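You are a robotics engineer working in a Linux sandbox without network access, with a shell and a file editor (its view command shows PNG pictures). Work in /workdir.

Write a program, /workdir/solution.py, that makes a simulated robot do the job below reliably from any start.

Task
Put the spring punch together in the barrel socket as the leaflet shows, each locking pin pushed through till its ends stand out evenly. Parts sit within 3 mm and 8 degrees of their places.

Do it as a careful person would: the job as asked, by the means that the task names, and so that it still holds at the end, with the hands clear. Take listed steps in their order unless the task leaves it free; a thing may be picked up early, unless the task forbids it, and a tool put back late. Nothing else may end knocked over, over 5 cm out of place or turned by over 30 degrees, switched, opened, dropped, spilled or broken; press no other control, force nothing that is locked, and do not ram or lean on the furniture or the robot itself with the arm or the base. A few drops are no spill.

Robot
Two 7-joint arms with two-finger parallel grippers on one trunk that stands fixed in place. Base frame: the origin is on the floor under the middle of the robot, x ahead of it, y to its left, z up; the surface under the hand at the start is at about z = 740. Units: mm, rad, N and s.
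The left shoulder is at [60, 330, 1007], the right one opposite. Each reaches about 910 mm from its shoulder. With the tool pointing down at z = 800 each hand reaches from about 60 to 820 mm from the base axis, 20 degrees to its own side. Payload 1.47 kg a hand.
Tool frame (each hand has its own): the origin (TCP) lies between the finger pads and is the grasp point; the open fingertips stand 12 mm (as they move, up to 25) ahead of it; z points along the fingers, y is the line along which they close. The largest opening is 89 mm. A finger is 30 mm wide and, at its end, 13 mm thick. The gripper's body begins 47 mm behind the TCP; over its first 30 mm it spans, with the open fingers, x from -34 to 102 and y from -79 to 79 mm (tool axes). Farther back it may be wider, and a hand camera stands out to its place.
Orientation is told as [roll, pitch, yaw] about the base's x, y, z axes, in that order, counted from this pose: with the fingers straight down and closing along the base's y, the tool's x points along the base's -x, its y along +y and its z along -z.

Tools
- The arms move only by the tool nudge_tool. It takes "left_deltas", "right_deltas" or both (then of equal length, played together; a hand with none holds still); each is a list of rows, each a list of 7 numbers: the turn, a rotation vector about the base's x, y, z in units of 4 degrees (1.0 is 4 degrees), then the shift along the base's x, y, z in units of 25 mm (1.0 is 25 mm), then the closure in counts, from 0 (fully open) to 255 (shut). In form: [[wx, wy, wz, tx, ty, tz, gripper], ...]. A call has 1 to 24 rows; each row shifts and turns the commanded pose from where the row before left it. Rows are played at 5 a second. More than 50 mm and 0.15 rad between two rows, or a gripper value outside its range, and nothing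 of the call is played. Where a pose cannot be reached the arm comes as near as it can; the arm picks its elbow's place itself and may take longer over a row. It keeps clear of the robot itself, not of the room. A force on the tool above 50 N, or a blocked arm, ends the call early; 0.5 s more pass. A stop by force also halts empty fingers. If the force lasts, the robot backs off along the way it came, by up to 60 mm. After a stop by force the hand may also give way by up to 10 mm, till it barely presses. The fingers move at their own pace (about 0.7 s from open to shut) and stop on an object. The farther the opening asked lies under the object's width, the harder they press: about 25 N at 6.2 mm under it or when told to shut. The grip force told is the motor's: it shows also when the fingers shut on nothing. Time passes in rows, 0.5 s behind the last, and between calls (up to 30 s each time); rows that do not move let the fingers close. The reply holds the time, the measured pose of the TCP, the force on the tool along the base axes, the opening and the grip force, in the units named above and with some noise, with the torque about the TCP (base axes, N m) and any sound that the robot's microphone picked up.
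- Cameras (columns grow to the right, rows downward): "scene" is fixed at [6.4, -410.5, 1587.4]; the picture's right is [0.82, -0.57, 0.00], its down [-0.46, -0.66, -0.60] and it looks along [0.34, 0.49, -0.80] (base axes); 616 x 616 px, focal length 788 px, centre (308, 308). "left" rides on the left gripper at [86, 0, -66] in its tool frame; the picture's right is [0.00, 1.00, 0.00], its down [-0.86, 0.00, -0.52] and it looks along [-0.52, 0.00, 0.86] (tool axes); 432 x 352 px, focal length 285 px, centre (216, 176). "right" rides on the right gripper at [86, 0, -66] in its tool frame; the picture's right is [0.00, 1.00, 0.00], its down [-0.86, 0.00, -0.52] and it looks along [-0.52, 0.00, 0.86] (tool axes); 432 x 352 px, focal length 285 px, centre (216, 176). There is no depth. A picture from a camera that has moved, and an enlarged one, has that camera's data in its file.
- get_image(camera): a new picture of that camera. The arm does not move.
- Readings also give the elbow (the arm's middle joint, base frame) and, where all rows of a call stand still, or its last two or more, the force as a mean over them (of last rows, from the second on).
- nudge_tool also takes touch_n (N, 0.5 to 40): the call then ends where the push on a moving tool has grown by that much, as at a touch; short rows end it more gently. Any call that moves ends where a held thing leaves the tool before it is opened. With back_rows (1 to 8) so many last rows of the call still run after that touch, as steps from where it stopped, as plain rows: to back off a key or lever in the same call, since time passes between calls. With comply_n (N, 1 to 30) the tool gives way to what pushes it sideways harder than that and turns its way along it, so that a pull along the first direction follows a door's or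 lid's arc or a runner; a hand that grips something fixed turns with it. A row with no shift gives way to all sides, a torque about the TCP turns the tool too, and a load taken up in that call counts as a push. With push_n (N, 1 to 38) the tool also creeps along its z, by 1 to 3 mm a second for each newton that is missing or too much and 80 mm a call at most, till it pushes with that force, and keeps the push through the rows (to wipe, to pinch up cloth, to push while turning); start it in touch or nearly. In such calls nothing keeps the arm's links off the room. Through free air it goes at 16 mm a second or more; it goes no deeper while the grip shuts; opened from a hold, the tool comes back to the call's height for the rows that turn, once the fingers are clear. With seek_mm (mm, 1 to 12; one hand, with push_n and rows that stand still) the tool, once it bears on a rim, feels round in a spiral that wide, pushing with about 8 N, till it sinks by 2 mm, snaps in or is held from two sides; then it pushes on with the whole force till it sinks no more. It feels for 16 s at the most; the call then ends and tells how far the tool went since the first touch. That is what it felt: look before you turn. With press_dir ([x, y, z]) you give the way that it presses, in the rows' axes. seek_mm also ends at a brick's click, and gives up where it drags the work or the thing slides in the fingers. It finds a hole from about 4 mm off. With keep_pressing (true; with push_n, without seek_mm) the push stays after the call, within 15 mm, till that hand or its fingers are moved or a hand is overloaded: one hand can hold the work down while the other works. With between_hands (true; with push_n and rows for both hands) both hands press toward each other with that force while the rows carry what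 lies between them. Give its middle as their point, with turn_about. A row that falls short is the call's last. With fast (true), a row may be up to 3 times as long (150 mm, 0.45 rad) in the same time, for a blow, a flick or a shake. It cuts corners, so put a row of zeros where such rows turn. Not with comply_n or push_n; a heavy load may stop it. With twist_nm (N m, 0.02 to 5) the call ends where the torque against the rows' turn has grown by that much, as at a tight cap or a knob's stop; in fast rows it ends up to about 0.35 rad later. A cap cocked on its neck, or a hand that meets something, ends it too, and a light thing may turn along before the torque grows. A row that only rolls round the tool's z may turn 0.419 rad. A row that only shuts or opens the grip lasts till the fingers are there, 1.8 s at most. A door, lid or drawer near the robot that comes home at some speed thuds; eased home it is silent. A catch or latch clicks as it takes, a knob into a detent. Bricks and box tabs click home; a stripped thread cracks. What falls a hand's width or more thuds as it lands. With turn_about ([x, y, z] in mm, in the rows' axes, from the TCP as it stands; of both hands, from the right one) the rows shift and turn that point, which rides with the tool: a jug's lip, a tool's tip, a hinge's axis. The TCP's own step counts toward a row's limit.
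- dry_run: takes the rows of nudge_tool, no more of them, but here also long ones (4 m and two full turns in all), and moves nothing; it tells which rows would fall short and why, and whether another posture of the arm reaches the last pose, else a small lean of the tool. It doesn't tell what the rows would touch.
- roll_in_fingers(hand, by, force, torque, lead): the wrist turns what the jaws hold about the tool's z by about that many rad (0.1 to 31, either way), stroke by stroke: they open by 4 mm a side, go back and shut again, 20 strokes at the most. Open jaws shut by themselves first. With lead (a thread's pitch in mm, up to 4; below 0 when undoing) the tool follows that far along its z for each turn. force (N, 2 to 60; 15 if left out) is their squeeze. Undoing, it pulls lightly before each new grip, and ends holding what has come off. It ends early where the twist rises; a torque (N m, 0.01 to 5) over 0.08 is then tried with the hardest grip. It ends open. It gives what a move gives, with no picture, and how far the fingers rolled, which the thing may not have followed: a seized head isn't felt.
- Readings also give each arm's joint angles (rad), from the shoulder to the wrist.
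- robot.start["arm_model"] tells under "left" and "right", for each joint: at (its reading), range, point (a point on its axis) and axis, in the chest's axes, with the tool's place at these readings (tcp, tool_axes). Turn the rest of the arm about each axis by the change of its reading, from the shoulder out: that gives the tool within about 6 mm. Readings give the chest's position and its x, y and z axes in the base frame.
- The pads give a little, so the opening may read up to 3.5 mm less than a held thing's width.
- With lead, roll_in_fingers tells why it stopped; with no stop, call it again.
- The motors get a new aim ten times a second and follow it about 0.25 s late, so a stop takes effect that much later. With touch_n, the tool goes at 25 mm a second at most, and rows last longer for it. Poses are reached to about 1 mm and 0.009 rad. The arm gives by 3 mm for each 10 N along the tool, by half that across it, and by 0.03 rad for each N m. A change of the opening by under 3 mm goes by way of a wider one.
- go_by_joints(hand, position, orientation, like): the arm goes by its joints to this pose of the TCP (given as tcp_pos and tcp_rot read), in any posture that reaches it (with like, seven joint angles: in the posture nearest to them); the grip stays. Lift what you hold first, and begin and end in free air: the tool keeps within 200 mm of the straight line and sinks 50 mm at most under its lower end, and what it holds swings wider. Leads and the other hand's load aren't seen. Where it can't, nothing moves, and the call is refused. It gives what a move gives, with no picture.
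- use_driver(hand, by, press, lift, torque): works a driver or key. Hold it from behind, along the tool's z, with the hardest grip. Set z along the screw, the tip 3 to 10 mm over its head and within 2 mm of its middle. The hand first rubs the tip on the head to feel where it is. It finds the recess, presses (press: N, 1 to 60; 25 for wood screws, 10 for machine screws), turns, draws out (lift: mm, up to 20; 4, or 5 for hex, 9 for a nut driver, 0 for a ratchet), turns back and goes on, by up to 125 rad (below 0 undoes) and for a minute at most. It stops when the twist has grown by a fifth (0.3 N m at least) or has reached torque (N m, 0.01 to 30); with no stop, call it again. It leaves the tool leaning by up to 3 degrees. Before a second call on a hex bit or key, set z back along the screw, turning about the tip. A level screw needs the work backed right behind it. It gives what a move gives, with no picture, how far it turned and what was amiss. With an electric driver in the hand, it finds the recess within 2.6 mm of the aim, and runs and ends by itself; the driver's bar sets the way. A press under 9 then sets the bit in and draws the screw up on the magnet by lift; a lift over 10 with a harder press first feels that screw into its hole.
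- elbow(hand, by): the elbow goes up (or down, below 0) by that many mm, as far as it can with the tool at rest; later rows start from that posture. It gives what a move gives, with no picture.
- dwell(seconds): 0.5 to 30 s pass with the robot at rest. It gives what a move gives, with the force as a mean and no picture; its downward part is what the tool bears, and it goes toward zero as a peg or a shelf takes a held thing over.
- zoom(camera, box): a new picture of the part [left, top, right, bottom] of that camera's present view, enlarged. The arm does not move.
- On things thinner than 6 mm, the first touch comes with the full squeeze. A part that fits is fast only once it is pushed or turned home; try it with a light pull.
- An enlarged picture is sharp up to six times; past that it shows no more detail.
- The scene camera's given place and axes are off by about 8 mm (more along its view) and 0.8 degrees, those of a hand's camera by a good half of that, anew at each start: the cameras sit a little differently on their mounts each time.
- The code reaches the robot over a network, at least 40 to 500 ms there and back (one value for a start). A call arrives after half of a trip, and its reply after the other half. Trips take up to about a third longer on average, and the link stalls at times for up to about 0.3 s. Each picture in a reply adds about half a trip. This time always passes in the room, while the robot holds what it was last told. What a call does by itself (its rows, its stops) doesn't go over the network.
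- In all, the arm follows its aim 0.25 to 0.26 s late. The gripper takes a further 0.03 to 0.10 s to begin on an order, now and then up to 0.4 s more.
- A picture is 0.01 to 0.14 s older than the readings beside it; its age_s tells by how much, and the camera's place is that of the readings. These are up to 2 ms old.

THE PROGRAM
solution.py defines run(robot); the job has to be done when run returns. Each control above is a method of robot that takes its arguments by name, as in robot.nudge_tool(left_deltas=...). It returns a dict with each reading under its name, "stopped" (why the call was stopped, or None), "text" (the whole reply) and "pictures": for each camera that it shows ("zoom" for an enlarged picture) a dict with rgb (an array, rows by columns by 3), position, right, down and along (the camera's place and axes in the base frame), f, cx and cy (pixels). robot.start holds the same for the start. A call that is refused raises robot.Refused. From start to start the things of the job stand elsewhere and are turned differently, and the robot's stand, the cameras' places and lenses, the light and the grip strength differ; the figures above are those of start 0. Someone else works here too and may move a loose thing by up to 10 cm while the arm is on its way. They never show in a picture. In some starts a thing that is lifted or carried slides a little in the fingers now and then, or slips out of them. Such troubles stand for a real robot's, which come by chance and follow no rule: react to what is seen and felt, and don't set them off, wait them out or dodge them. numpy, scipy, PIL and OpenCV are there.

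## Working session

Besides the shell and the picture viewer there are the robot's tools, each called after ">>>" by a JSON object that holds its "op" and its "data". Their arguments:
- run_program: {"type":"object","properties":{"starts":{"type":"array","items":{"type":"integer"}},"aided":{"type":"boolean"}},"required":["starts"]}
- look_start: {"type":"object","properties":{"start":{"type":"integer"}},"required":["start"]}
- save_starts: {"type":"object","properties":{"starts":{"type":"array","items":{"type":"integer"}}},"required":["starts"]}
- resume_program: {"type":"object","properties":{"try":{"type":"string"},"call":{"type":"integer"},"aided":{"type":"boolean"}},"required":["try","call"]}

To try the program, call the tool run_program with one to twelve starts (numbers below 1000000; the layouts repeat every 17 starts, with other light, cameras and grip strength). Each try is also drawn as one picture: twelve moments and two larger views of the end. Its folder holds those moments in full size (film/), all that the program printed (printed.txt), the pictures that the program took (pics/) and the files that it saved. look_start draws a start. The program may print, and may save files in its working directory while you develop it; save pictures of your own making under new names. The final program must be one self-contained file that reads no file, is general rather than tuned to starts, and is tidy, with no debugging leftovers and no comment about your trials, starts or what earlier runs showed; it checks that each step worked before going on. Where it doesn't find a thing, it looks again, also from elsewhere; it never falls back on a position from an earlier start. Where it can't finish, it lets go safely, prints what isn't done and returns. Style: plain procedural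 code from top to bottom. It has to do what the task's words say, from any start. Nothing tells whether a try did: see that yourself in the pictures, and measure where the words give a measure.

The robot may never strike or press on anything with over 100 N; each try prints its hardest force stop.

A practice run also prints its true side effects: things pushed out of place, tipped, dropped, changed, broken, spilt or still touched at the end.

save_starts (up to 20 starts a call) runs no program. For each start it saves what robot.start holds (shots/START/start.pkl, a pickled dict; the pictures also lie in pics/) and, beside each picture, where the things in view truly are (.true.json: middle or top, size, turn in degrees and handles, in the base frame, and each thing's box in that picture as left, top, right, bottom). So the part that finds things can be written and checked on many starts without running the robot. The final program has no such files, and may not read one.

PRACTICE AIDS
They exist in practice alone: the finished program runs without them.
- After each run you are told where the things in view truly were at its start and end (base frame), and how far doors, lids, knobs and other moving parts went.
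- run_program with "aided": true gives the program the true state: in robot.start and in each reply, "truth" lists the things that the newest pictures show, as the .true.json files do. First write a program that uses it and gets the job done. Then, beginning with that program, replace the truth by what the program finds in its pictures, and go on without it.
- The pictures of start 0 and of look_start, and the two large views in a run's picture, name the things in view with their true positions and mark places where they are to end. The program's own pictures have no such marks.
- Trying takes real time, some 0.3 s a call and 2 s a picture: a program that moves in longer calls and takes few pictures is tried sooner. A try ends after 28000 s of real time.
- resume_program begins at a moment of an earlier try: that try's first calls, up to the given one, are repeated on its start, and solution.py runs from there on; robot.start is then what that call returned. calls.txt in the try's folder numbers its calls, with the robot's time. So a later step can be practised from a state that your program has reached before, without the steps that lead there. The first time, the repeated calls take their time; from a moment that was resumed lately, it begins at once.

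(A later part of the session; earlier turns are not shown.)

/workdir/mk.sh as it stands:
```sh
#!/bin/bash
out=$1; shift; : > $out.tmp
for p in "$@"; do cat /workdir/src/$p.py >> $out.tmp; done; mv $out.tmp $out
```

>>> {"op": "run_program", "data": {"starts": [270,271,272,273,275,277,279,280,281,282,283,285], "aided": true}}

```text
start 270: the program ran to its end; ended at 2377 s after 1431 calls; force stops 0; side effects: none; picture: runs/036_start270/film.png
truly, at the start (base frame, mm): drilled barrel middle [237.0, 61.0, 782.0], turned 130.0 degrees; return spring middle [376.0, 92.0, 768.0], turned -99.0 degrees; pointed plunger middle [367.0, 35.0, 816.0], turned -99.0 degrees; locking pin middle [240.0, -82.0, 743.0], turned 138.0 degrees; outer spring middle [471.0, -113.0, 759.0], turned 146.0 degrees; brass collar middle [462.0, -1.0, 744.0], turned -136.0 degrees; locking pin middle [423.0, -129.0, 743.0], turned 130.0 degrees; plunger stand middle [376.0, 94.0, 765.0], turned -99.0 degrees; pin rest middle [327.0, -260.0, 752.0], turned -90.0 degrees; leaflet middle [644.0, -190.0, 873.0], turned -83.0 degrees
truly, at the end (base frame, mm): drilled barrel middle [317.0, -110.0, 792.0], turned 89.0 degrees; pointed plunger middle [317.0, -110.0, 828.0], turned -87.0 degrees; locking pin middle [516.0, 100.0, 743.0], turned 135.0 degrees; brass collar middle [462.0, -1.0, 744.0], turned -136.0 degrees; locking pin middle [317.0, -110.0, 822.0], turned 91.0 degrees; scrap tray middle [442.0, -650.0, 754.0], turned -90.0 degrees
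Setback: dropped on purpose: return spring
Setback: no way to take the return spring
Setback: the return spring is not where it seemed to be
Setback: dropped on purpose: plunger
Setback: the outer spring is not where it seemed to be
Setback: the outer spring is not where it seemed to be
Setback: the outer spring is not where it seemed to be
Setback: the outer spring is not where it seemed to be
Setback: the outer spring is not where it seemed to be
Setback: the outer spring is not where it seemed to be
Setback: the outer spring is not where it seemed to be
Setback: the outer spring is not where it seemed to be
Setback: the outer spring is not where it seemed to be
Setback: the outer spring is not where it seemed to be
Not done: fit the outer spring (leaflet, picture 6); fit the collar (leaflet, picture 7); fit the pin (leaflet, picture 8); check the lower pin

start 271: the program ran to its end; ended at 1765 s after 1094 calls; force stops 0; side effects: none; picture: runs/036_start271/film.png
truly, at the start (base frame, mm): drilled barrel middle [387.0, 87.0, 782.0], turned -21.0 degrees; return spring middle [398.0, 220.0, 768.0], turned -72.0 degrees; pointed plunger middle [416.0, 165.0, 816.0], turned -72.0 degrees; locking pin middle [461.0, -258.0, 743.0], turned -126.0 degrees; outer spring middle [524.0, -71.0, 759.0], turned 108.0 degrees; brass collar middle [543.0, 322.0, 744.0], turned -19.0 degrees; locking pin middle [513.0, 104.0, 743.0], turned -123.0 degrees; plunger stand middle [397.0, 222.0, 765.0], turned -72.0 degrees; pin rest middle [377.0, -160.0, 752.0], turned -90.0 degrees; leaflet middle [700.0, 35.0, 873.0], turned -96.0 degrees
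truly, at the end (base frame, mm): drilled barrel middle [367.0, -10.0, 792.0], turned -90.0 degrees; pointed plunger middle [367.0, -10.0, 828.0], turned -90.0 degrees; locking pin middle [367.0, -10.0, 885.0], turned -90.0 degrees; outer spring middle [368.0, -10.0, 854.0], turned 108.0 degrees; brass collar middle [367.0, -10.0, 877.0], turned -19.0 degrees; locking pin middle [367.0, -10.0, 822.0], turned -91.0 degrees; scrap tray middle [492.0, -550.0, 754.0], turned -90.0 degrees
Setback: dropped on purpose: return spring
Setback: the return spring is no longer where it was
Setback: dropped on purpose: pin
Setback: dropped on purpose: outer spring
Setback: the collar is not where it seemed to be
Setback: dropped on purpose: pin
The punch is assembled.

start 272: the program ran to its end; ended at 1538 s after 961 calls; force stops 0; side effects: none; picture: runs/036_start272/film.png
truly, at the start (base frame, mm): drilled barrel middle [449.0, 73.0, 782.0], turned -78.0 degrees; return spring middle [374.0, 162.0, 768.0], turned -88.0 degrees; pointed plunger middle [375.0, 104.0, 816.0], turned -88.0 degrees; locking pin middle [241.0, -180.0, 743.0], turned -90.0 degrees; outer spring middle [423.0, -129.0, 759.0], turned 65.0 degrees; brass collar middle [254.0, 58.0, 744.0], turned -128.0 degrees; locking pin middle [238.0, -117.0, 743.0], turned 158.0 degrees; plunger stand middle [374.0, 164.0, 765.0], turned -88.0 degrees; scrap tray middle [442.0, -550.0, 754.0], turned -90.0 degrees; leaflet middle [653.0, -10.0, 873.0], turned -99.0 degrees; pin rest middle [327.0, -160.0, 752.0], turned -90.0 degrees
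truly, at the end (base frame, mm): drilled barrel middle [317.0, -10.0, 792.0], turned -90.0 degrees; pointed plunger middle [317.0, -10.0, 828.0], turned 89.0 degrees; locking pin middle [317.0, -10.0, 822.0], turned -90.0 degrees; outer spring middle [317.0, -10.0, 854.0], turned -37.0 degrees; brass collar middle [317.0, -10.0, 877.0], turned -134.0 degrees; locking pin middle [317.0, -10.0, 885.0], turned 91.0 degrees; scrap tray middle [442.0, -550.0, 754.0], turned -90.0 degrees; leaflet middle [641.0, -750.0, 873.0], turned -90.0 degrees
Setback: dropped on purpose: return spring
Setback: dropped on purpose: plunger
Setback: dropped on purpose: outer spring
Setback: dropped on purpose: pin
The punch is assembled.

start 273: the program ran to its end; ended at 1837 s after 975 calls; force stops 0; side effects: none; picture: runs/036_start273/film.png
truly, at the start (base frame, mm): drilled barrel middle [412.0, 240.0, 782.0], turned -179.0 degrees; return spring middle [283.0, 102.0, 768.0], turned -69.0 degrees; pointed plunger middle [304.0, 48.0, 816.0], turned -69.0 degrees; locking pin middle [385.0, -199.0, 743.0], turned 111.0 degrees; outer spring middle [346.0, -37.0, 759.0], turned 70.0 degrees; brass collar middle [320.0, -193.0, 744.0], turned 68.0 degrees; locking pin middle [249.0, -62.0, 743.0], turned -32.0 degrees; leaflet middle [615.0, -118.0, 873.0], turned -98.0 degrees; plunger stand middle [282.0, 104.0, 765.0], turned -69.0 degrees; pin rest middle [327.0, -260.0, 752.0], turned -90.0 degrees
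truly, at the end (base frame, mm): drilled barrel middle [317.0, -110.0, 792.0], turned -89.0 degrees; pointed plunger middle [317.0, -110.0, 828.0], turned -89.0 degrees; locking pin middle [317.0, -109.0, 885.0], turned 90.0 degrees; outer spring middle [317.0, -110.0, 854.0], turned 67.0 degrees; brass collar middle [317.0, -110.0, 877.0], turned 68.0 degrees; locking pin middle [317.0, -110.0, 822.0], turned -91.0 degrees; scrap tray middle [442.0, -650.0, 754.0], turned -90.0 degrees
Setback: dropped on purpose: barrel
Setback: dropped on purpose: return spring
Setback: dropped on purpose: plunger
The punch is assembled.

start 275: the program ran to its end; ended at 1340 s after 790 calls; force stops 0; side effects: none; picture: runs/036_start275/film.png
truly, at the start (base frame, mm): drilled barrel middle [482.0, 63.0, 782.0], turned -71.0 degrees; return spring middle [394.0, 41.0, 768.0], turned -82.0 degrees; pointed plunger middle [402.0, -16.0, 816.0], turned -82.0 degrees; locking pin middle [277.0, -370.0, 743.0], turned 80.0 degrees; outer spring middle [375.0, -154.0, 759.0], turned -125.0 degrees; brass collar middle [243.0, 43.0, 744.0], turned 90.0 degrees; locking pin middle [248.0, -55.0, 743.0], turned -101.0 degrees; plunger stand middle [394.0, 43.0, 765.0], turned -82.0 degrees; leaflet middle [608.0, -210.0, 873.0], turned -82.0 degrees; pin rest middle [327.0, -260.0, 752.0], turned -90.0 degrees
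truly, at the end (base frame, mm): drilled barrel middle [317.0, -110.0, 792.0], turned -91.0 degrees; return spring middle [317.0, -110.0, 778.0], turned 149.0 degrees; pointed plunger middle [317.0, -110.0, 828.0], turned -89.0 degrees; locking pin middle [317.0, -109.0, 885.0], turned -90.0 degrees; outer spring middle [317.0, -110.0, 854.0], turned -125.0 degrees; brass collar middle [317.0, -110.0, 877.0], turned 89.0 degrees; locking pin middle [317.0, -109.0, 822.0], turned -89.0 degrees; scrap tray middle [442.0, -650.0, 754.0], turned -90.0 degrees
Setback: dropped on purpose: return spring
Setback: the return spring slipped out of the fingers
The punch is assembled.

start 277: the program ran to its end; ended at 2039 s after 975 calls; force stops 0; side effects: none; picture: runs/036_start277/film.png
truly, at the start (base frame, mm): drilled barrel middle [271.0, 49.0, 782.0], turned 78.0 degrees; return spring middle [429.0, 77.0, 768.0], turned -110.0 degrees; pointed plunger middle [409.0, 22.0, 816.0], turned -110.0 degrees; locking pin middle [260.0, -370.0, 743.0], turned 33.0 degrees; outer spring middle [315.0, 20.0, 759.0], turned -83.0 degrees; brass collar middle [295.0, -28.0, 744.0], turned -14.0 degrees; locking pin middle [250.0, -91.0, 743.0], turned -34.0 degrees; plunger stand middle [430.0, 79.0, 765.0], turned -110.0 degrees; leaflet middle [654.0, -77.0, 873.0], turned -103.0 degrees; pin rest middle [327.0, -260.0, 752.0], turned -90.0 degrees
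truly, at the end (base frame, mm): drilled barrel middle [317.0, -110.0, 792.0], turned 90.0 degrees; return spring middle [384.0, -10.0, 745.0], turned 61.0 degrees; pointed plunger middle [409.0, 20.0, 816.0], turned -103.0 degrees; locking pin middle [260.0, -370.0, 743.0], turned 33.0 degrees; outer spring middle [315.0, 20.0, 759.0], turned -83.0 degrees; locking pin middle [336.0, 159.0, 743.0], turned -46.0 degrees; scrap tray middle [442.0, -650.0, 754.0], turned -90.0 degrees
Setback: dropped on purpose: barrel
Setback: dropped on purpose: return spring
Setback: no way to take the return spring
Setback: the fingers missed the return spring
Setback: no way to take the return spring
Setback: no way to take the return spring
Setback: no way to take the return spring
Setback: no way to take the return spring
Setback: no way to take the return spring
Setback: no way to take the return spring
Setback: no way to take the return spring
Not done: fit the return spring (leaflet, picture 3); fit the plunger (leaflet, picture 4); fit the pin (leaflet, picture 5); fit the outer spring (leaflet, picture 6); fit the collar (leaflet, picture 7); fit the pin (leaflet, picture 8); check the lower pin

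start 279: the program ran to its end; ended at 1210 s after 826 calls; force stops 0; side effects: none; picture: runs/036_start279/film.png
truly, at the start (base frame, mm): drilled barrel middle [226.0, 98.0, 782.0], turned -25.0 degrees; return spring middle [366.0, 164.0, 768.0], turned -76.0 degrees; pointed plunger middle [380.0, 108.0, 816.0], turned -76.0 degrees; locking pin middle [393.0, -68.0, 743.0], turned -170.0 degrees; outer spring middle [237.0, -114.0, 759.0], turned -57.0 degrees; brass collar middle [452.0, 174.0, 744.0], turned 122.0 degrees; locking pin middle [389.0, 43.0, 743.0], turned -20.0 degrees; plunger stand middle [365.0, 166.0, 765.0], turned -76.0 degrees; leaflet middle [564.0, -175.0, 873.0], turned -93.0 degrees; pin rest middle [327.0, -210.0, 752.0], turned -90.0 degrees
truly, at the end (base frame, mm): drilled barrel middle [317.0, -60.0, 792.0], turned -87.0 degrees; pointed plunger middle [317.0, -60.0, 828.0], turned -90.0 degrees; locking pin middle [317.0, -61.0, 885.0], turned -90.0 degrees; outer spring middle [317.0, -60.0, 854.0], turned -1.0 degrees; brass collar middle [317.0, -60.0, 877.0], turned 120.0 degrees; locking pin middle [317.0, -60.0, 822.0], turned 91.0 degrees; scrap tray middle [442.0, -600.0, 754.0], turned -90.0 degrees
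Setback: dropped on purpose: return spring
Setback: dropped on purpose: outer spring
The punch is assembled.

start 280: the program ran to its end; ended at 1861 s after 957 calls; force stops 0; side effects: none; picture: runs/036_start280/film.png
truly, at the start (base frame, mm): drilled barrel middle [501.0, 97.0, 782.0], turned -69.0 degrees; return spring middle [362.0, 110.0, 768.0], turned -91.0 degrees; pointed plunger middle [361.0, 52.0, 816.0], turned -91.0 degrees; locking pin middle [279.0, 74.0, 743.0], turned -112.0 degrees; outer spring middle [374.0, -181.0, 759.0], turned 3.0 degrees; brass collar middle [320.0, -189.0, 744.0], turned -18.0 degrees; locking pin middle [233.0, -101.0, 743.0], turned -30.0 degrees; leaflet middle [611.0, -239.0, 873.0], turned -82.0 degrees; pin rest middle [327.0, -260.0, 752.0], turned -90.0 degrees; plunger stand middle [362.0, 112.0, 765.0], turned -91.0 degrees
truly, at the end (base frame, mm): drilled barrel middle [317.0, -110.0, 792.0], turned -91.0 degrees; pointed plunger middle [361.0, 52.0, 816.0], turned -90.0 degrees; locking pin middle [279.0, 74.0, 743.0], turned -112.0 degrees; outer spring middle [374.0, -181.0, 759.0], turned 3.0 degrees; brass collar middle [320.0, -189.0, 744.0], turned -18.0 degrees; locking pin middle [233.0, -101.0, 743.0], turned -30.0 degrees; scrap tray middle [442.0, -650.0, 754.0], turned -90.0 degrees
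Setback: dropped on purpose: barrel
Setback: dropped on purpose: return spring
Setback: the return spring is not to be seen
Setback: the return spring is not where it seemed to be
Setback: the return spring is not where it seemed to be
Setback: the return spring is not where it seemed to be
Setback: the return spring is not where it seemed to be
Setback: the return spring is not where it seemed to be
Setback: the return spring is not where it seemed to be
Setback: the return spring is not to be seen
Setback: the return spring is not where it seemed to be
Not done: fit the return spring (leaflet, picture 3); fit the plunger (leaflet, picture 4); fit the pin (leaflet, picture 5); fit the outer spring (leaflet, picture 6); fit the collar (leaflet, picture 7); fit the pin (leaflet, picture 8); check the lower pin

start 281: the program ran to its end; ended at 2216 s after 1360 calls; force stops 0; side effects: none; picture: runs/036_start281/film.png
truly, at the start (base frame, mm): drilled barrel middle [267.0, 147.0, 782.0], turned 180.0 degrees; return spring middle [342.0, 40.0, 768.0], turned -91.0 degrees; pointed plunger middle [341.0, -18.0, 816.0], turned -91.0 degrees; locking pin middle [411.0, -304.0, 743.0], turned 141.0 degrees; outer spring middle [450.0, 36.0, 759.0], turned 124.0 degrees; brass collar middle [255.0, -8.0, 744.0], turned 26.0 degrees; locking pin middle [222.0, -155.0, 743.0], turned 140.0 degrees; pin rest middle [327.0, -260.0, 752.0], turned -90.0 degrees; plunger stand middle [342.0, 42.0, 765.0], turned -91.0 degrees; leaflet middle [615.0, -23.0, 873.0], turned -91.0 degrees
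truly, at the end (base frame, mm): drilled barrel middle [317.0, -110.0, 792.0], turned 87.0 degrees; pointed plunger middle [317.0, -110.0, 828.0], turned -90.0 degrees; locking pin middle [317.0, -111.0, 885.0], turned 89.0 degrees; outer spring middle [317.0, -110.0, 854.0], turned 104.0 degrees; brass collar middle [317.0, -110.0, 877.0], turned 26.0 degrees; locking pin middle [317.0, -111.0, 822.0], turned -91.0 degrees; scrap tray middle [442.0, -650.0, 754.0], turned -90.0 degrees
Setback: dropped on purpose: return spring
Setback: the return spring is not where it seemed to be
Setback: the return spring is not where it seemed to be
Setback: the pin slipped out of the fingers
Setback: the fingers missed the pin
Setback: the pin slipped out of the fingers
Setback: dropped on purpose: outer spring
Setback: the pin slipped out of the fingers
Setback: the pin slipped out of the fingers
The punch is assembled.

start 282: the program ran to its end; ended at 2873 s after 1562 calls; force stops 0; side effects: none; picture: runs/036_start282/film.png
truly, at the start (base frame, mm): drilled barrel middle [385.0, -91.0, 782.0], turned 10.0 degrees; return spring middle [377.0, 70.0, 768.0], turned -90.0 degrees; pointed plunger middle [377.0, 12.0, 816.0], turned -90.0 degrees; locking pin middle [259.0, 49.0, 743.0], turned 6.0 degrees; outer spring middle [245.0, 110.0, 759.0], turned -22.0 degrees; brass collar middle [415.0, -176.0, 744.0], turned 78.0 degrees; locking pin middle [266.0, 3.0, 743.0], turned -57.0 degrees; leaflet middle [593.0, -208.0, 873.0], turned -93.0 degrees; plunger stand middle [377.0, 72.0, 765.0], turned -90.0 degrees; pin rest middle [327.0, -260.0, 752.0], turned -90.0 degrees
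truly, at the end (base frame, mm): drilled barrel middle [317.0, -110.0, 792.0], turned 89.0 degrees; pointed plunger middle [317.0, -110.0, 828.0], turned 91.0 degrees; locking pin middle [334.0, -6.0, 743.0], turned 118.0 degrees; outer spring middle [317.0, -110.0, 854.0], turned 172.0 degrees; brass collar middle [317.0, -109.0, 877.0], turned 65.0 degrees; locking pin middle [317.0, -111.0, 822.0], turned -90.0 degrees; scrap tray middle [442.0, -650.0, 754.0], turned -90.0 degrees
Setback: dropped on purpose: return spring
Setback: dropped on purpose: plunger
Setback: the plunger slipped out of the fingers
Setback: dropped on purpose: outer spring
Setback: the outer spring is not in its place
Setback: dropped on purpose: collar
Setback: the pin slipped out of the fingers
Setback: no way to take the pin
Setback: no way to take the pin
Setback: no way to take the pin
Setback: no way to take the pin
Setback: no way to take the pin
Setback: no way to take the pin
Setback: no way to take the pin
Setback: no way to take the pin
Setback: no way to take the pin
Not done: fit the pin (leaflet, picture 8); check the lower pin

start 283: the program ran to its end; ended at 1651 s after 1036 calls; force stops 0; side effects: none; picture: runs/036_start283/film.png
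truly, at the start (base frame, mm): drilled barrel middle [219.0, -157.0, 782.0], turned 125.0 degrees; return spring middle [404.0, 73.0, 768.0], turned -83.0 degrees; pointed plunger middle [411.0, 16.0, 816.0], turned -83.0 degrees; locking pin middle [370.0, -343.0, 743.0], turned 26.0 degrees; outer spring middle [283.0, 120.0, 759.0], turned -144.0 degrees; locking pin middle [409.0, -125.0, 743.0], turned -90.0 degrees; leaflet middle [608.0, -41.0, 873.0], turned -80.0 degrees; plunger stand middle [404.0, 75.0, 765.0], turned -83.0 degrees; pin rest middle [327.0, -260.0, 752.0], turned -90.0 degrees; scrap tray middle [442.0, -650.0, 754.0], turned -90.0 degrees
truly, at the end (base frame, mm): drilled barrel middle [317.0, -110.0, 792.0], turned 92.0 degrees; pointed plunger middle [317.0, -110.0, 828.0], turned -90.0 degrees; locking pin middle [317.0, -111.0, 885.0], turned 91.0 degrees; outer spring middle [317.0, -110.0, 854.0], turned -134.0 degrees; brass collar middle [317.0, -110.0, 877.0], turned -137.0 degrees; locking pin middle [317.0, -111.0, 822.0], turned -90.0 degrees; scrap tray middle [442.0, -650.0, 754.0], turned -90.0 degrees
Setback: dropped on purpose: return spring
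Setback: dropped on purpose: plunger
Setback: the pin slipped out of the fingers
Setback: dropped on purpose: outer spring
Setback: the collar slipped out of the fingers
The punch is assembled.

start 285: the program ran to its end; ended at 1670 s after 764 calls; force stops 0; side effects: none; picture: runs/036_start285/film.png
truly, at the start (base frame, mm): drilled barrel middle [465.0, 49.0, 782.0], turned -86.0 degrees; return spring middle [364.0, 225.0, 768.0], turned -108.0 degrees; pointed plunger middle [347.0, 169.0, 816.0], turned -108.0 degrees; locking pin middle [298.0, 79.0, 743.0], turned 155.0 degrees; outer spring middle [428.0, -10.0, 759.0], turned 62.0 degrees; brass collar middle [369.0, 85.0, 744.0], turned -155.0 degrees; locking pin middle [301.0, -232.0, 743.0], turned -163.0 degrees; plunger stand middle [365.0, 227.0, 765.0], turned -108.0 degrees; pin rest middle [377.0, -160.0, 752.0], turned -90.0 degrees; leaflet middle [671.0, 45.0, 873.0], turned -77.0 degrees
truly, at the end (base frame, mm): return spring middle [382.0, 143.0, 745.0], turned -25.0 degrees; pointed plunger middle [347.0, 169.0, 816.0], turned -108.0 degrees; locking pin middle [298.0, 79.0, 743.0], turned 155.0 degrees; brass collar middle [369.0, 85.0, 744.0], turned -155.0 degrees; scrap tray middle [492.0, -550.0, 754.0], turned -90.0 degrees
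Setback: the return spring slipped out of the fingers
Setback: dropped on purpose: return spring
Setback: no way to take the return spring
Setback: no way to take the return spring
Setback: no way to take the return spring
Setback: no way to take the return spring
Setback: no way to take the return spring
Setback: no way to take the return spring
Setback: no way to take the return spring
Setback: no way to take the return spring
Not done: fit the return spring (leaflet, picture 3); fit the plunger (leaflet, picture 4); fit the pin (leaflet, picture 5); fit the outer spring (leaflet, picture 6); fit the collar (leaflet, picture 7); fit the pin (leaflet, picture 8); check the lower pin
```

```bash
cd /workdir && ls && wc -l src/*.py && ls runs | tail -15 && cat build.sh
```

```text
__pycache__
both.sh
build.sh
dev
mk.sh
pics
py
runs
shots
solution.py
src
start0
   134 src/a_head.py
   401 src/b_motion.py
    78 src/c_cam.py
    52 src/c_cam_old.py
   269 src/d_fit.py
   314 src/d_stock.py
   403 src/e_act.py
   454 src/e_act_old.py
   258 src/f_fit.py
    88 src/g_run.py
    14 src/t_kin.py
    11 src/x_exp.py
    15 src/x_res.py
   163 src/z_dev.py
   213 src/z_truth.py
   213 src/z_truth_old.py
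  3080 total
035_start264
035_start267
035_start269
036_start270
036_start271
036_start272
036_start273
036_start275
036_start277
036_start279
036_start280
036_start281
036_start282
036_start283
036_start285
cd /workdir; ./mk.sh solution.py a_head b_motion c_cam d_fit d_stock e_act f_fit g_run $1
```

```bash
cd /workdir && cat src/a_head.py src/b_motion.py
```

```text
"""Assemble the spring punch in the barrel socket, in the order of the leaflet.

Units are mm, rad and N; places are in the base frame unless a name says otherwise.
"""
from itertools import product
from types import SimpleNamespace as Record

import cv2
import numpy as np
from scipy import ndimage

HANDS = ("left", "right")
SIDE = {"left": 1, "right": -1}
OTHER = {"left": "right", "right": "left"}
X, Y, Z = np.eye(3)
DOWN = np.diag([-1.0, 1.0, -1.0])
SHUT = 255
WIDE_OPEN = 89
FREE_AIR = 1085.0

# The hand camera as it is meant to sit: its place and its right, down and along, in tool axes.
CAMERA_PLACE = np.array([86.0, 0.0, -66.0])
CAMERA_AXES = np.array([[0, 1, 0], [-0.8558, 0, -0.5173], [-0.5173, 0, 0.8558]])
CAMERA_LEAN = np.arctan2(0.5173, 0.8558)

# The leaflet's steps: each part, and the height of its middle over the bench once it is fitted.
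STEPS = (("barrel", 52.5), ("return spring", 38), ("plunger", 88), ("pin", 82),
         ("outer spring", 114), ("collar", 137), ("pin", 145.5))
SEATED = dict(STEPS)

# Radius and length of each part; a part's axis points to the end that is on top once it is fitted.
SIZE = {"barrel": (12.5, 85), "return spring": (5, 48), "plunger": (9, 140), "pin": (3, 40),
        "outer spring": (12, 38), "collar": (13, 8)}
CHAMFER = {"barrel": 0.8, "return spring": 1.0, "plunger": 1.7, "pin": 0.6, "outer spring": 1.5, "collar": 0.5}
SHADE = {"barrel": "steel", "return spring": "coil", "plunger": "steel", "pin": "steel", "outer spring": "coil",
         "collar": "brass"}
DRILLED = ("barrel", "plunger")
HOLE_DEPTH = {"barrel": 13.0, "plunger": 12.5}
GROOVE_DEPTH = 30
BARREL_INSIDE = 9.4
POINT_LENGTH = 44

# Length, width and height of the socket's plate and block, the pin rest, the stand and the leaning leaflet.
PLATE, BLOCK, REST, LEAFLET = (116, 60, 8), (50, 46, 22), (84, 64, 8), (420, 134, 265)
STAND, STAND_STEP, STAND_BLOCK = (176, 64, 16), (120, 64, 16), (56, 64, 50)

# The heights at which a part may rest, the last for one that has fallen across two things; its foot's in the stand.
GROUNDS = (0, PLATE[2], STAND[2], PLATE[2] + BLOCK[2], STAND_BLOCK[2], 70)
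IN_STAND = {"plunger": 6, "return spring": 4}

# All that is known of the robot and of what is on the bench.
cell = Record()


class Setback(Exception):
    """A step did not go as planned and may be tried again."""


class NoWay(Setback):
    """A hand cannot get to a pose."""


# ---------------------------------------------------------------- geometry

def unit(vector):
    return vector / (np.linalg.norm(vector, axis=-1, keepdims=True) + 1e-12)


def turn(vector):
    """Rotation matrix of a rotation vector."""
    return cv2.Rodrigues(np.asarray(vector, float))[0]


def turn_vector(rotation):
    return cv2.Rodrigues(rotation)[0].ravel()


def swing(start, goal):
    """Rotation vector of the shortest turn from one direction to another."""
    normal = np.cross(start, goal)
    return unit(normal) * np.arctan2(np.linalg.norm(normal), start @ goal)


def heading(angle):
    return np.array([np.cos(angle), np.sin(angle), 0.0])


def azimuth(direction):
    return np.arctan2(direction[1], direction[0])


def wrap(angle, period=2 * np.pi):
    return (angle + period / 2) % period - period / 2


def axes_along(axis):
    """A rotation whose third column is the given direction."""
    across = unit(np.cross(Z if abs(axis[2]) < 0.9 else X, axis))
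    return np.column_stack([across, np.cross(axis, across), axis])


def tool_axes(yaw, pitch=0.0, roll=0.0):
    """The tool pointing down, pitched about its closing line, rolled about its x and then yawed."""
    return turn(yaw * Z) @ turn(roll * X) @ turn(pitch * Y) @ DOWN


def yaw_and_tilt(axes):
    tilt = swing(-Z, axes[:, 2])
    flat = turn(-tilt) @ axes @ DOWN
    return np.arctan2(flat[1, 0], flat[0, 0]), tilt


def new_part(kind, middle, axis=Z, bore=None):
    """A part with its pose; bore is the direction of its cross hole, where that is known."""
    return Record(kind=kind, middle=middle, axis=axis, bore=bore, examined=False)


def moved(part, rotation, shift):
    return new_part(part.kind, rotation @ part.middle + shift, rotation @ part.axis,
                    None if part.bore is None else rotation @ part.bore)


def top_of(part):
    return part.middle + part.axis * SIZE[part.kind][1] / 2


def stands(part):
    return abs(part.axis[2]) > 0.7


def is_tall(part):
    return part.kind in DRILLED and stands(part)


# ---------------------------------------------------------------- the arms

def arm_chain(hand, joints):
    """Points on the joints, their axes, the TCP and the tool's axes at these joint angles."""
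    model = cell.model[hand]
    rotation, shift = np.eye(3), cell.chest
    points, axes = [], []
    for point, axis, angle in zip(model["point"], model["axis"], joints - model["at"]):
        points.append(rotation @ point + shift)
        axes.append(rotation @ axis)
        rotation = rotation @ turn(axis * angle)
        shift = points[-1] - rotation @ point
    return np.array(points), np.array(axes), rotation @ model["tcp"] + shift, rotation @ model["tool_axes"].T


def shoulder(hand):
    return cell.chest + cell.model[hand]["point"][0]


def joints_now(hand):
    return np.array(cell.reading[hand + "_joint angles"])


def pose_now(hand):
    """The TCP and tool axes, from the joint readings: these are finer than the pose readings."""
    return arm_chain(hand, joints_now(hand))[2:]


def solve_arm(hand, place, axes, joints):
    """Joint angles near the given ones that reach the pose, or None."""
    for _ in range(40):
        points, joint_axes, tcp, tool = arm_chain(hand, joints)
        error = np.concatenate([(place - tcp) / 300, turn_vector(axes @ tool.T)])
        size = np.linalg.norm(error)
        if size < 0.002:
            return joints
        jacobian = np.hstack([np.cross(joint_axes, tcp - points) / 300, joint_axes]).T
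        joints = joints + jacobian.T @ np.linalg.solve(jacobian @ jacobian.T + 0.002 * np.eye(6),
                                                       error * min(1, 0.4 / size))
    return None


def within_limits(hand, joints, margin):
    """Whether the joints keep this margin from their stops, and the wrist from being stretched straight."""
    low, high = cell.model[hand]["range"].T
    return joints is not None and all((joints > low + margin) & (joints < high - margin)) and joints[5] > 3 * margin


def posture_for(hand, place, axes):
    """An elbow-up posture that reaches the pose with room to spare, or None."""
    bearing = -SIDE[hand] * azimuth(place - 250 * axes[:, 2] - shoulder(hand))
    yaw, tilt = yaw_and_tilt(axes)
    joints = np.array([bearing, -0.3, 0, 2.1, 0, 1.3, SIDE[hand] * yaw + bearing - np.pi])
    joints = solve_arm(hand, place, axes, joints)
    if joints is None:
        return None
    joints[6] = wrap(joints[6])
    return joints if within_limits(hand, joints, 0.08) and joints[3] > 0.8 else None


# ---------------------------------------------------------------- clearance

def box(middle, axes, size):
    return Record(middle=np.asarray(middle, float), axes=axes, half=np.array(size) / 2, round=False)


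def rod(start, end, radius):
    length = np.linalg.norm(end - start)
    return Record(middle=(start + end) / 2, axes=axes_along(unit(end - start)),
                  half=np.array([radius, radius, length / 2]), round=True)


def distance_to(solid, points):
    local = np.abs((points - solid.middle) @ solid.axes)
    if solid.round:
        beyond = np.column_stack([np.hypot(local[:, 0], local[:, 1]), local[:, 2]]) - solid.half[1:]
    else:
        beyond = local - solid.half
    return np.linalg.norm(np.maximum(beyond, 0), axis=1) + np.minimum(beyond.max(axis=1), 0)


def box_skin(x, y, z, spacing):
    """Points on the faces of a box given by its three ranges."""
    lines = [np.linspace(*span, int(np.ceil(abs(span[1] - span[0]) / spacing)) + 1) for span in (x, y, z)]
    grid = np.stack(np.meshgrid(*lines, indexing="ij"), axis=-1)
    outside = np.ones(grid.shape[:3], bool)
    outside[1:-1, 1:-1, 1:-1] = False
    return grid[outside]


HAND_BODY = np.vstack([box_skin(*spans, 10) for spans in [
    ((-28, 28), (-50, 50), (-65, -39)), ((-34, 34), (-53, 53), (-110, -65)),
    ((-40, 40), (-53, 53), (-200, -110)), ((-8, 8), (-86, 86), (-86, -41)),
    ((70, 105), (-14, 14), (-100, -62)), ((35, 80), (-5, 5), (-128, -92)),
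    ((-58, -32), (-18, 18), (-120, -79))]])


def fingertip_reach(opening):
    """How far the fingertips stand ahead of the TCP: the fingers swing on links 55 mm long."""
    return np.sqrt(55 ** 2 - (opening / 2 - 9) ** 2) - 30


def finger_points(opening):
    tip, inner = fingertip_reach(opening), opening / 2
    finger = np.vstack([box_skin((-16, 16), (inner, inner + 6.5), (tip - 9, tip), 4),
                        box_skin((-16, 16), (inner, inner + 13.5), (tip - 40, tip - 9), 6),
                        box_skin((-15, 15), (inner + 2, inner + 29), (-40, tip - 42), 9)])
    return np.vstack([finger, finger * [1, -1, 1]])


FINGER_SWEEP = np.vstack([finger_points(opening) for opening in (0, 30, 60, WIDE_OPEN)])


def part_solids(part):
    radius, length = SIZE[part.kind]
    foot, top = part.middle - part.axis * length / 2, part.middle + part.axis * length / 2
    if part.kind != "plunger":
        return [rod(foot, top, radius)]
    shoulder = foot + part.axis * POINT_LENGTH
    return [rod(shoulder, top, radius), rod(foot, shoulder, 3)]


def part_points(part):
    ring = np.array([heading(angle) for angle in np.arange(8) * np.pi / 4])
    return np.vstack([solid.middle + (ring * solid.half[0] + level * Z) @ solid.axes.T
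                      for solid in part_solids(part)
                      for level in np.linspace(-1, 1, int(solid.half[2] / 5) + 2) * solid.half[2]])


def arm_spine(hand, joints):
    """Points along the forearm and the wrist; these links are 55 mm thick around them."""
    points, axes, tcp, tool = arm_chain(hand, joints)
    forearm = np.linspace(points[3], points[4], 9)
    return np.vstack([forearm, np.linspace(points[4], tcp - 215 * tool[:, 2], 3)])


def arm_solids(hand):
    points, _, tcp, tool = arm_chain(hand, joints_now(hand))
    return [rod(points[3], points[4], 65), rod(points[4], tcp - 215 * tool[:, 2], 65),
            box(tcp + tool @ [23, 0, -150], tool, (164, 172, 222)), box(tcp - 7 * tool[:, 2], tool, (34, 130, 66))]


def obstacles(without=()):
    """All solids on the bench, other than the given parts."""
    solids = [solid for group in cell.fixtures.values() for solid in group]
    return solids + [solid for part in cell.loose + cell.fitted if not any(part is skip for skip in without)
                     for solid in part_solids(part)]


def gap(points, solids):
    """The least distance from these points to the solids; far ones count as 60 mm."""
    low, high = points.min(axis=0) - 60, points.max(axis=0) + 60
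    least = 60.0
    for solid in solids:
        extent = np.abs(solid.axes) @ solid.half
        if np.all(solid.middle + extent > low) and np.all(solid.middle - extent < high):
            least = min(least, distance_to(solid, points).min())
    return least


def clearance(hand, place, axes, joints, tool_points, solids):
    """The least distance of the arm, the hand and the given points in tool axes from solids and bench."""
    points = place + np.vstack([HAND_BODY, tool_points]) @ axes.T
    spine = arm_spine(hand, joints)
    links = min(min(distance_to(solid, spine).min() for solid in solids), spine[:, 2].min() - cell.bench) - 65
    other_arm = np.linalg.norm((spine - shoulder(OTHER[hand]))[:, :2], axis=1).min() - 215
    return min(gap(points, solids), points[:, 2].min() - cell.bench, links, other_arm)


def carried_points(hand):
    """The fingers as they stand and what they hold, in tool axes."""
    fingers = finger_points(min(grip_width(hand), WIDE_OPEN))
    return fingers if cell.held[hand] is None else np.vstack([fingers, part_points(cell.held[hand])])


# ---------------------------------------------------------------- moving

def poses_between(start, goal, spin, pace):
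    """Poses from start to goal, at most pace mm apart, that yaw by spin on the way."""
    yaw, tilt = yaw_and_tilt(start[1])
    lean = yaw_and_tilt(goal[1])[1] - tilt
    count = max(np.linalg.norm(goal[0] - start[0]) / pace, np.hypot(spin, np.linalg.norm(lean)) / 0.13)
    count = max(1, int(np.ceil(count)))
    return [(start[0] + share * (goal[0] - start[0]), turn(tilt + share * lean) @ tool_axes(yaw + share * spin))
            for share in np.arange(1, count + 1) / count]


def shortest_spin(start_axes, goal_axes):
    return wrap(yaw_and_tilt(goal_axes)[0] - yaw_and_tilt(start_axes)[0])


def grip_width(hand):
    return cell.reading[hand + "_grip_width"]


def has_grip(hand, kind):
    """Whether the fingers stand as far apart as a part of this kind is thick."""
    return -3.5 < grip_width(hand) - 2 * SIZE[kind][0] < 2.5


def rest(seconds=0.5):
    """Let the arms come to rest, and read them anew."""
    cell.reading = cell.robot.dwell(seconds=seconds)


def play(hand, poses, **options):
    """Lead the commanded pose through these poses. True if a touch that was asked for ended it."""
    rows, (place, axes) = [], cell.aim[hand]
    for next_place, next_axes in poses:
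        rows.append([*(turn_vector(next_axes @ axes.T) / np.radians(4)), *((next_place - place) / 25),
                     cell.closure[hand]])
        place, axes = next_place, next_axes
    for first in range(0, len(rows), 24):
        chunk = np.array(rows[first:first + 24]).tolist()
        cell.reading = cell.robot.nudge_tool(**{hand + "_deltas": chunk}, **options)
        reason = cell.reading["stopped"]
        if cell.held[hand] is not None and not has_grip(hand, cell.held[hand].kind):
            reason = "the %s slipped out of the fingers" % cell.held[hand].kind
        if reason:
            cell.aim[hand] = pose_now(hand)
            if "as much as was asked" in reason:
                return True
            raise Setback(reason)
    cell.aim[hand] = (place, axes)
    return False


def slide(hand, place, axes=None, pace=30.0, **options):
    """Go straight to a pose. True if a touch ended the move."""
    axes = cell.aim[hand][1] if axes is None else axes
    spin = shortest_spin(cell.aim[hand][1], axes)
    return play(hand, poses_between(cell.aim[hand], (place, axes), spin, pace), **options)


def settle(hand, place, axes, tolerance=0.8, tries=5):
    """Go to a nearby pose and take out what the joints' play leaves of the error."""
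    for _ in range(tries):
        rest()
        tcp, tool = pose_now(hand)
        if np.linalg.norm(place - tcp) < tolerance and np.linalg.norm(turn_vector(axes @ tool.T)) < 0.01:
            return
        cell.aim[hand] = (tcp, tool)
        slide(hand, place, axes, pace=15.0)


def creep(hand, place, axes, way, stride, pace, force=3.0):
    """Go the last stretch to a pose in strides, each making good the error of the last. True at a touch.

    A touch counts only at a slow pace; after one at a faster pace the stride is tried on slowly."""
    count = int(np.ceil(np.linalg.norm(way) / stride))
    for left in range(count - 1, -1, -1):
        cell.aim[hand] = pose_now(hand)
        if all(slide(hand, place - way * left / count, axes, speed, touch_n=force)
               for speed in [pace] + [1.5] * (pace > 1.5)):
            return True
    return False


def set_opening(hand, opening):
    """Open the fingers so wide, or with 0 shut them."""
    closure = SHUT if opening == 0 else float(np.clip((88.9 - opening) / 0.35, 0, SHUT))
    if closure != cell.closure[hand]:
        cell.closure[hand] = closure
        play(hand, [cell.aim[hand]] * 2)


def make_fist(hand):
    """Shut the empty fingers, to push with them."""
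    set_opening(hand, 0)
    if grip_width(hand) > 2:
        raise Setback("the fingers have shut on something")


def route_is_clear(hand, poses, margin):
    """Whether the arm can follow these poses and keep the margin, or as much of it as the two ends allow."""
    postures = [joints_now(hand)]
    for place, axes in poses:
        postures.append(solve_arm(hand, place, axes, postures[-1]))
        if not within_limits(hand, postures[-1], 0.02):
            return False
    points, solids = carried_points(hand), obstacles() + arm_solids(OTHER[hand])
    ends = cell.aim[hand], poses[-1]
    rooms = [clearance(hand, *end, joints, points, solids) for end, joints in zip(ends, (postures[0], postures[-1]))]

    def needed(place):
        return min(margin, *(room - 1 + np.linalg.norm((place - end[0])[:2]) / 10 for room, end in zip(rooms, ends)))
    return rooms[1] > 1 and all(clearance(hand, place, axes, joints, points, solids) >= needed(place)
                                for (place, axes), joints in zip(poses, postures[1:]))


def at_level(place, level):
    return np.array([*place[:2], level])


def find_route(hand, place, axes, margin):
    """The lowest clear way to a pose: straight, or up, across and down, if need be by a detour.

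    A held part that has to climb is carried low till it is near the goal."""
    start, goal, laden = cell.aim[hand], (place, axes), cell.held[hand] is not None
    pace = 30.0 if laden else 45.0
    spin = shortest_spin(start[1], axes)
    wanted = posture_for(hand, place, axes)
    if wanted is not None:
        spin += 2 * np.pi * np.round((SIDE[hand] * (wanted[6] - joints_now(hand)[6]) - spin) / (2 * np.pi))
    poses = poses_between(start, goal, spin, pace)
    across = at_level(place - start[0], 0)
    ways = [(place - 100 * unit(across), level, 0) for level in np.arange(start[0][2], place[2] - 20, 25)
            if laden and np.linalg.norm(across) > 130]
    if not ways and route_is_clear(hand, poses, margin + 4):
        return poses
    ways += [(place, max(start[0][2], place[2]) + lift, detour)
             for detour in (0, 90, -70) for lift in (0, 25, 50, 80, 120, 170, 230)]
    outward = unit(at_level(start[0] + across / 2 - shoulder(hand), 0))
    halfway, first_spin = poses[(len(poses) - 1) // 2][1], spin * ((len(poses) + 1) // 2) / len(poses)
    for near, level, detour in ways:
        up, over = at_level(start[0], level), at_level(near, level)
        midway = (up + over) / 2 + detour * outward
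        corners = [start, (up, start[1]), (midway, halfway), (over, axes), (near, axes), goal]
        poses = []
        for leg, leg_spin in enumerate((0, first_spin, spin - first_spin, 0, 0)):
            if leg in (1, 2) or np.linalg.norm(corners[leg + 1][0] - corners[leg][0]) > 1:
                poses += poses[-1:] * (leg != 2) + poses_between(*corners[leg:leg + 2], leg_spin, pace)
        if route_is_clear(hand, poses, margin):
            return poses
    return None


def hop(hand, place, yaw):
    """Swing the hand, high over everything, to an upright pose in the elbow-up posture."""
    posture = posture_for(hand, place, tool_axes(yaw))
    if posture is not None:
        cell.reading = cell.robot.go_by_joints(hand=hand, position=place.tolist(), orientation=[0, 0, wrap(yaw)],
                                               like=posture.tolist())
        cell.aim[hand] = pose_now(hand)


def high_over(hand, place):
    """A point at the height of free air, toward this place but at an easy distance from the shoulder."""
    outward = (np.maximum(place, [260, -np.inf, 0]) - shoulder(hand)) * [1, 1, 0]
    return shoulder(hand) * [1, 1, 0] + unit(outward) * np.clip(np.linalg.norm(outward), 340, 520) + FREE_AIR * Z


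def rise(hand):
    """Take the empty hand up into free air; straight up, if no way is known to be clear."""
    place, axes = cell.aim[hand]
    poses = find_route(hand, high_over(hand, place - 250 * axes[:, 2]), tool_axes(yaw_and_tilt(axes)[0]), 4)
    if poses is None:
        slide(hand, np.array([*place[:2], FREE_AIR]), touch_n=15)
    else:
        play(hand, poses)


def travel(hand, place, axes, margin=8.0, afresh=False):
    """Take the hand to a pose by a clear way; afresh, or if there is none, an empty one starts from free air."""
    cell.retreat[hand] = None
    poses = None if afresh or is_parked(hand) else find_route(hand, place, axes, margin)
    if poses is None and cell.held[hand] is None:
        if is_parked(hand):
            park(OTHER[hand])
        else:
            rise(hand)
        hop(hand, high_over(hand, place - 250 * axes[:, 2]), yaw_and_tilt(axes)[0])
        poses = find_route(hand, place, axes, margin)
    if poses is None:
        raise NoWay("no clear way for the %s hand" % hand)
    play(hand, poses)
    if np.linalg.norm(pose_now(hand)[0] - place) > 12:
        cell.aim[hand] = pose_now(hand)
        raise NoWay("the %s hand fell short" % hand)


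def room_at(hand, place, axes, solids):
    """The clearance of arm and hand, without the fingers, at a pose; below 0 where it is out of reach."""
    joints = posture_for(hand, place, axes) if (place - 250 * axes[:, 2])[0] > 70 else None
    return -1.0 if joints is None else clearance(hand, place, axes, joints, np.zeros((0, 3)), solids)


def strain(hand, place, axes):
    """How awkward a pose is for this hand; with the wrist close to the shoulder, the elbow would swing far back."""
    wrist, yaw = place - 250 * axes[:, 2] - shoulder(hand), yaw_and_tilt(axes)[0]
    reach, winding = np.hypot(*wrist[:2]), wrap(SIDE[hand] * (yaw - azimuth(wrist)) - np.pi)
    return (((reach - 400) / 200) ** 2 + max(0, 300 - reach, 150 - wrist[0]) / 30 + max(0, abs(winding) - 2.3) * 3
            + 0.3 * abs(wrap(yaw - yaw_and_tilt(cell.aim[hand][1])[0])))


def parking_place(hand):
    return np.array([340.0, SIDE[hand] * 560.0, FREE_AIR])


def is_parked(hand):
    return np.linalg.norm(pose_now(hand)[0] - parking_place(hand)) < 15


def park(hand):
    """Take the empty hand up and out of the way, to its own side."""
    cell.retreat[hand] = None
    if not is_parked(hand):
        rise(hand)
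        hop(hand, parking_place(hand), SIDE[hand] * 1.6)
```

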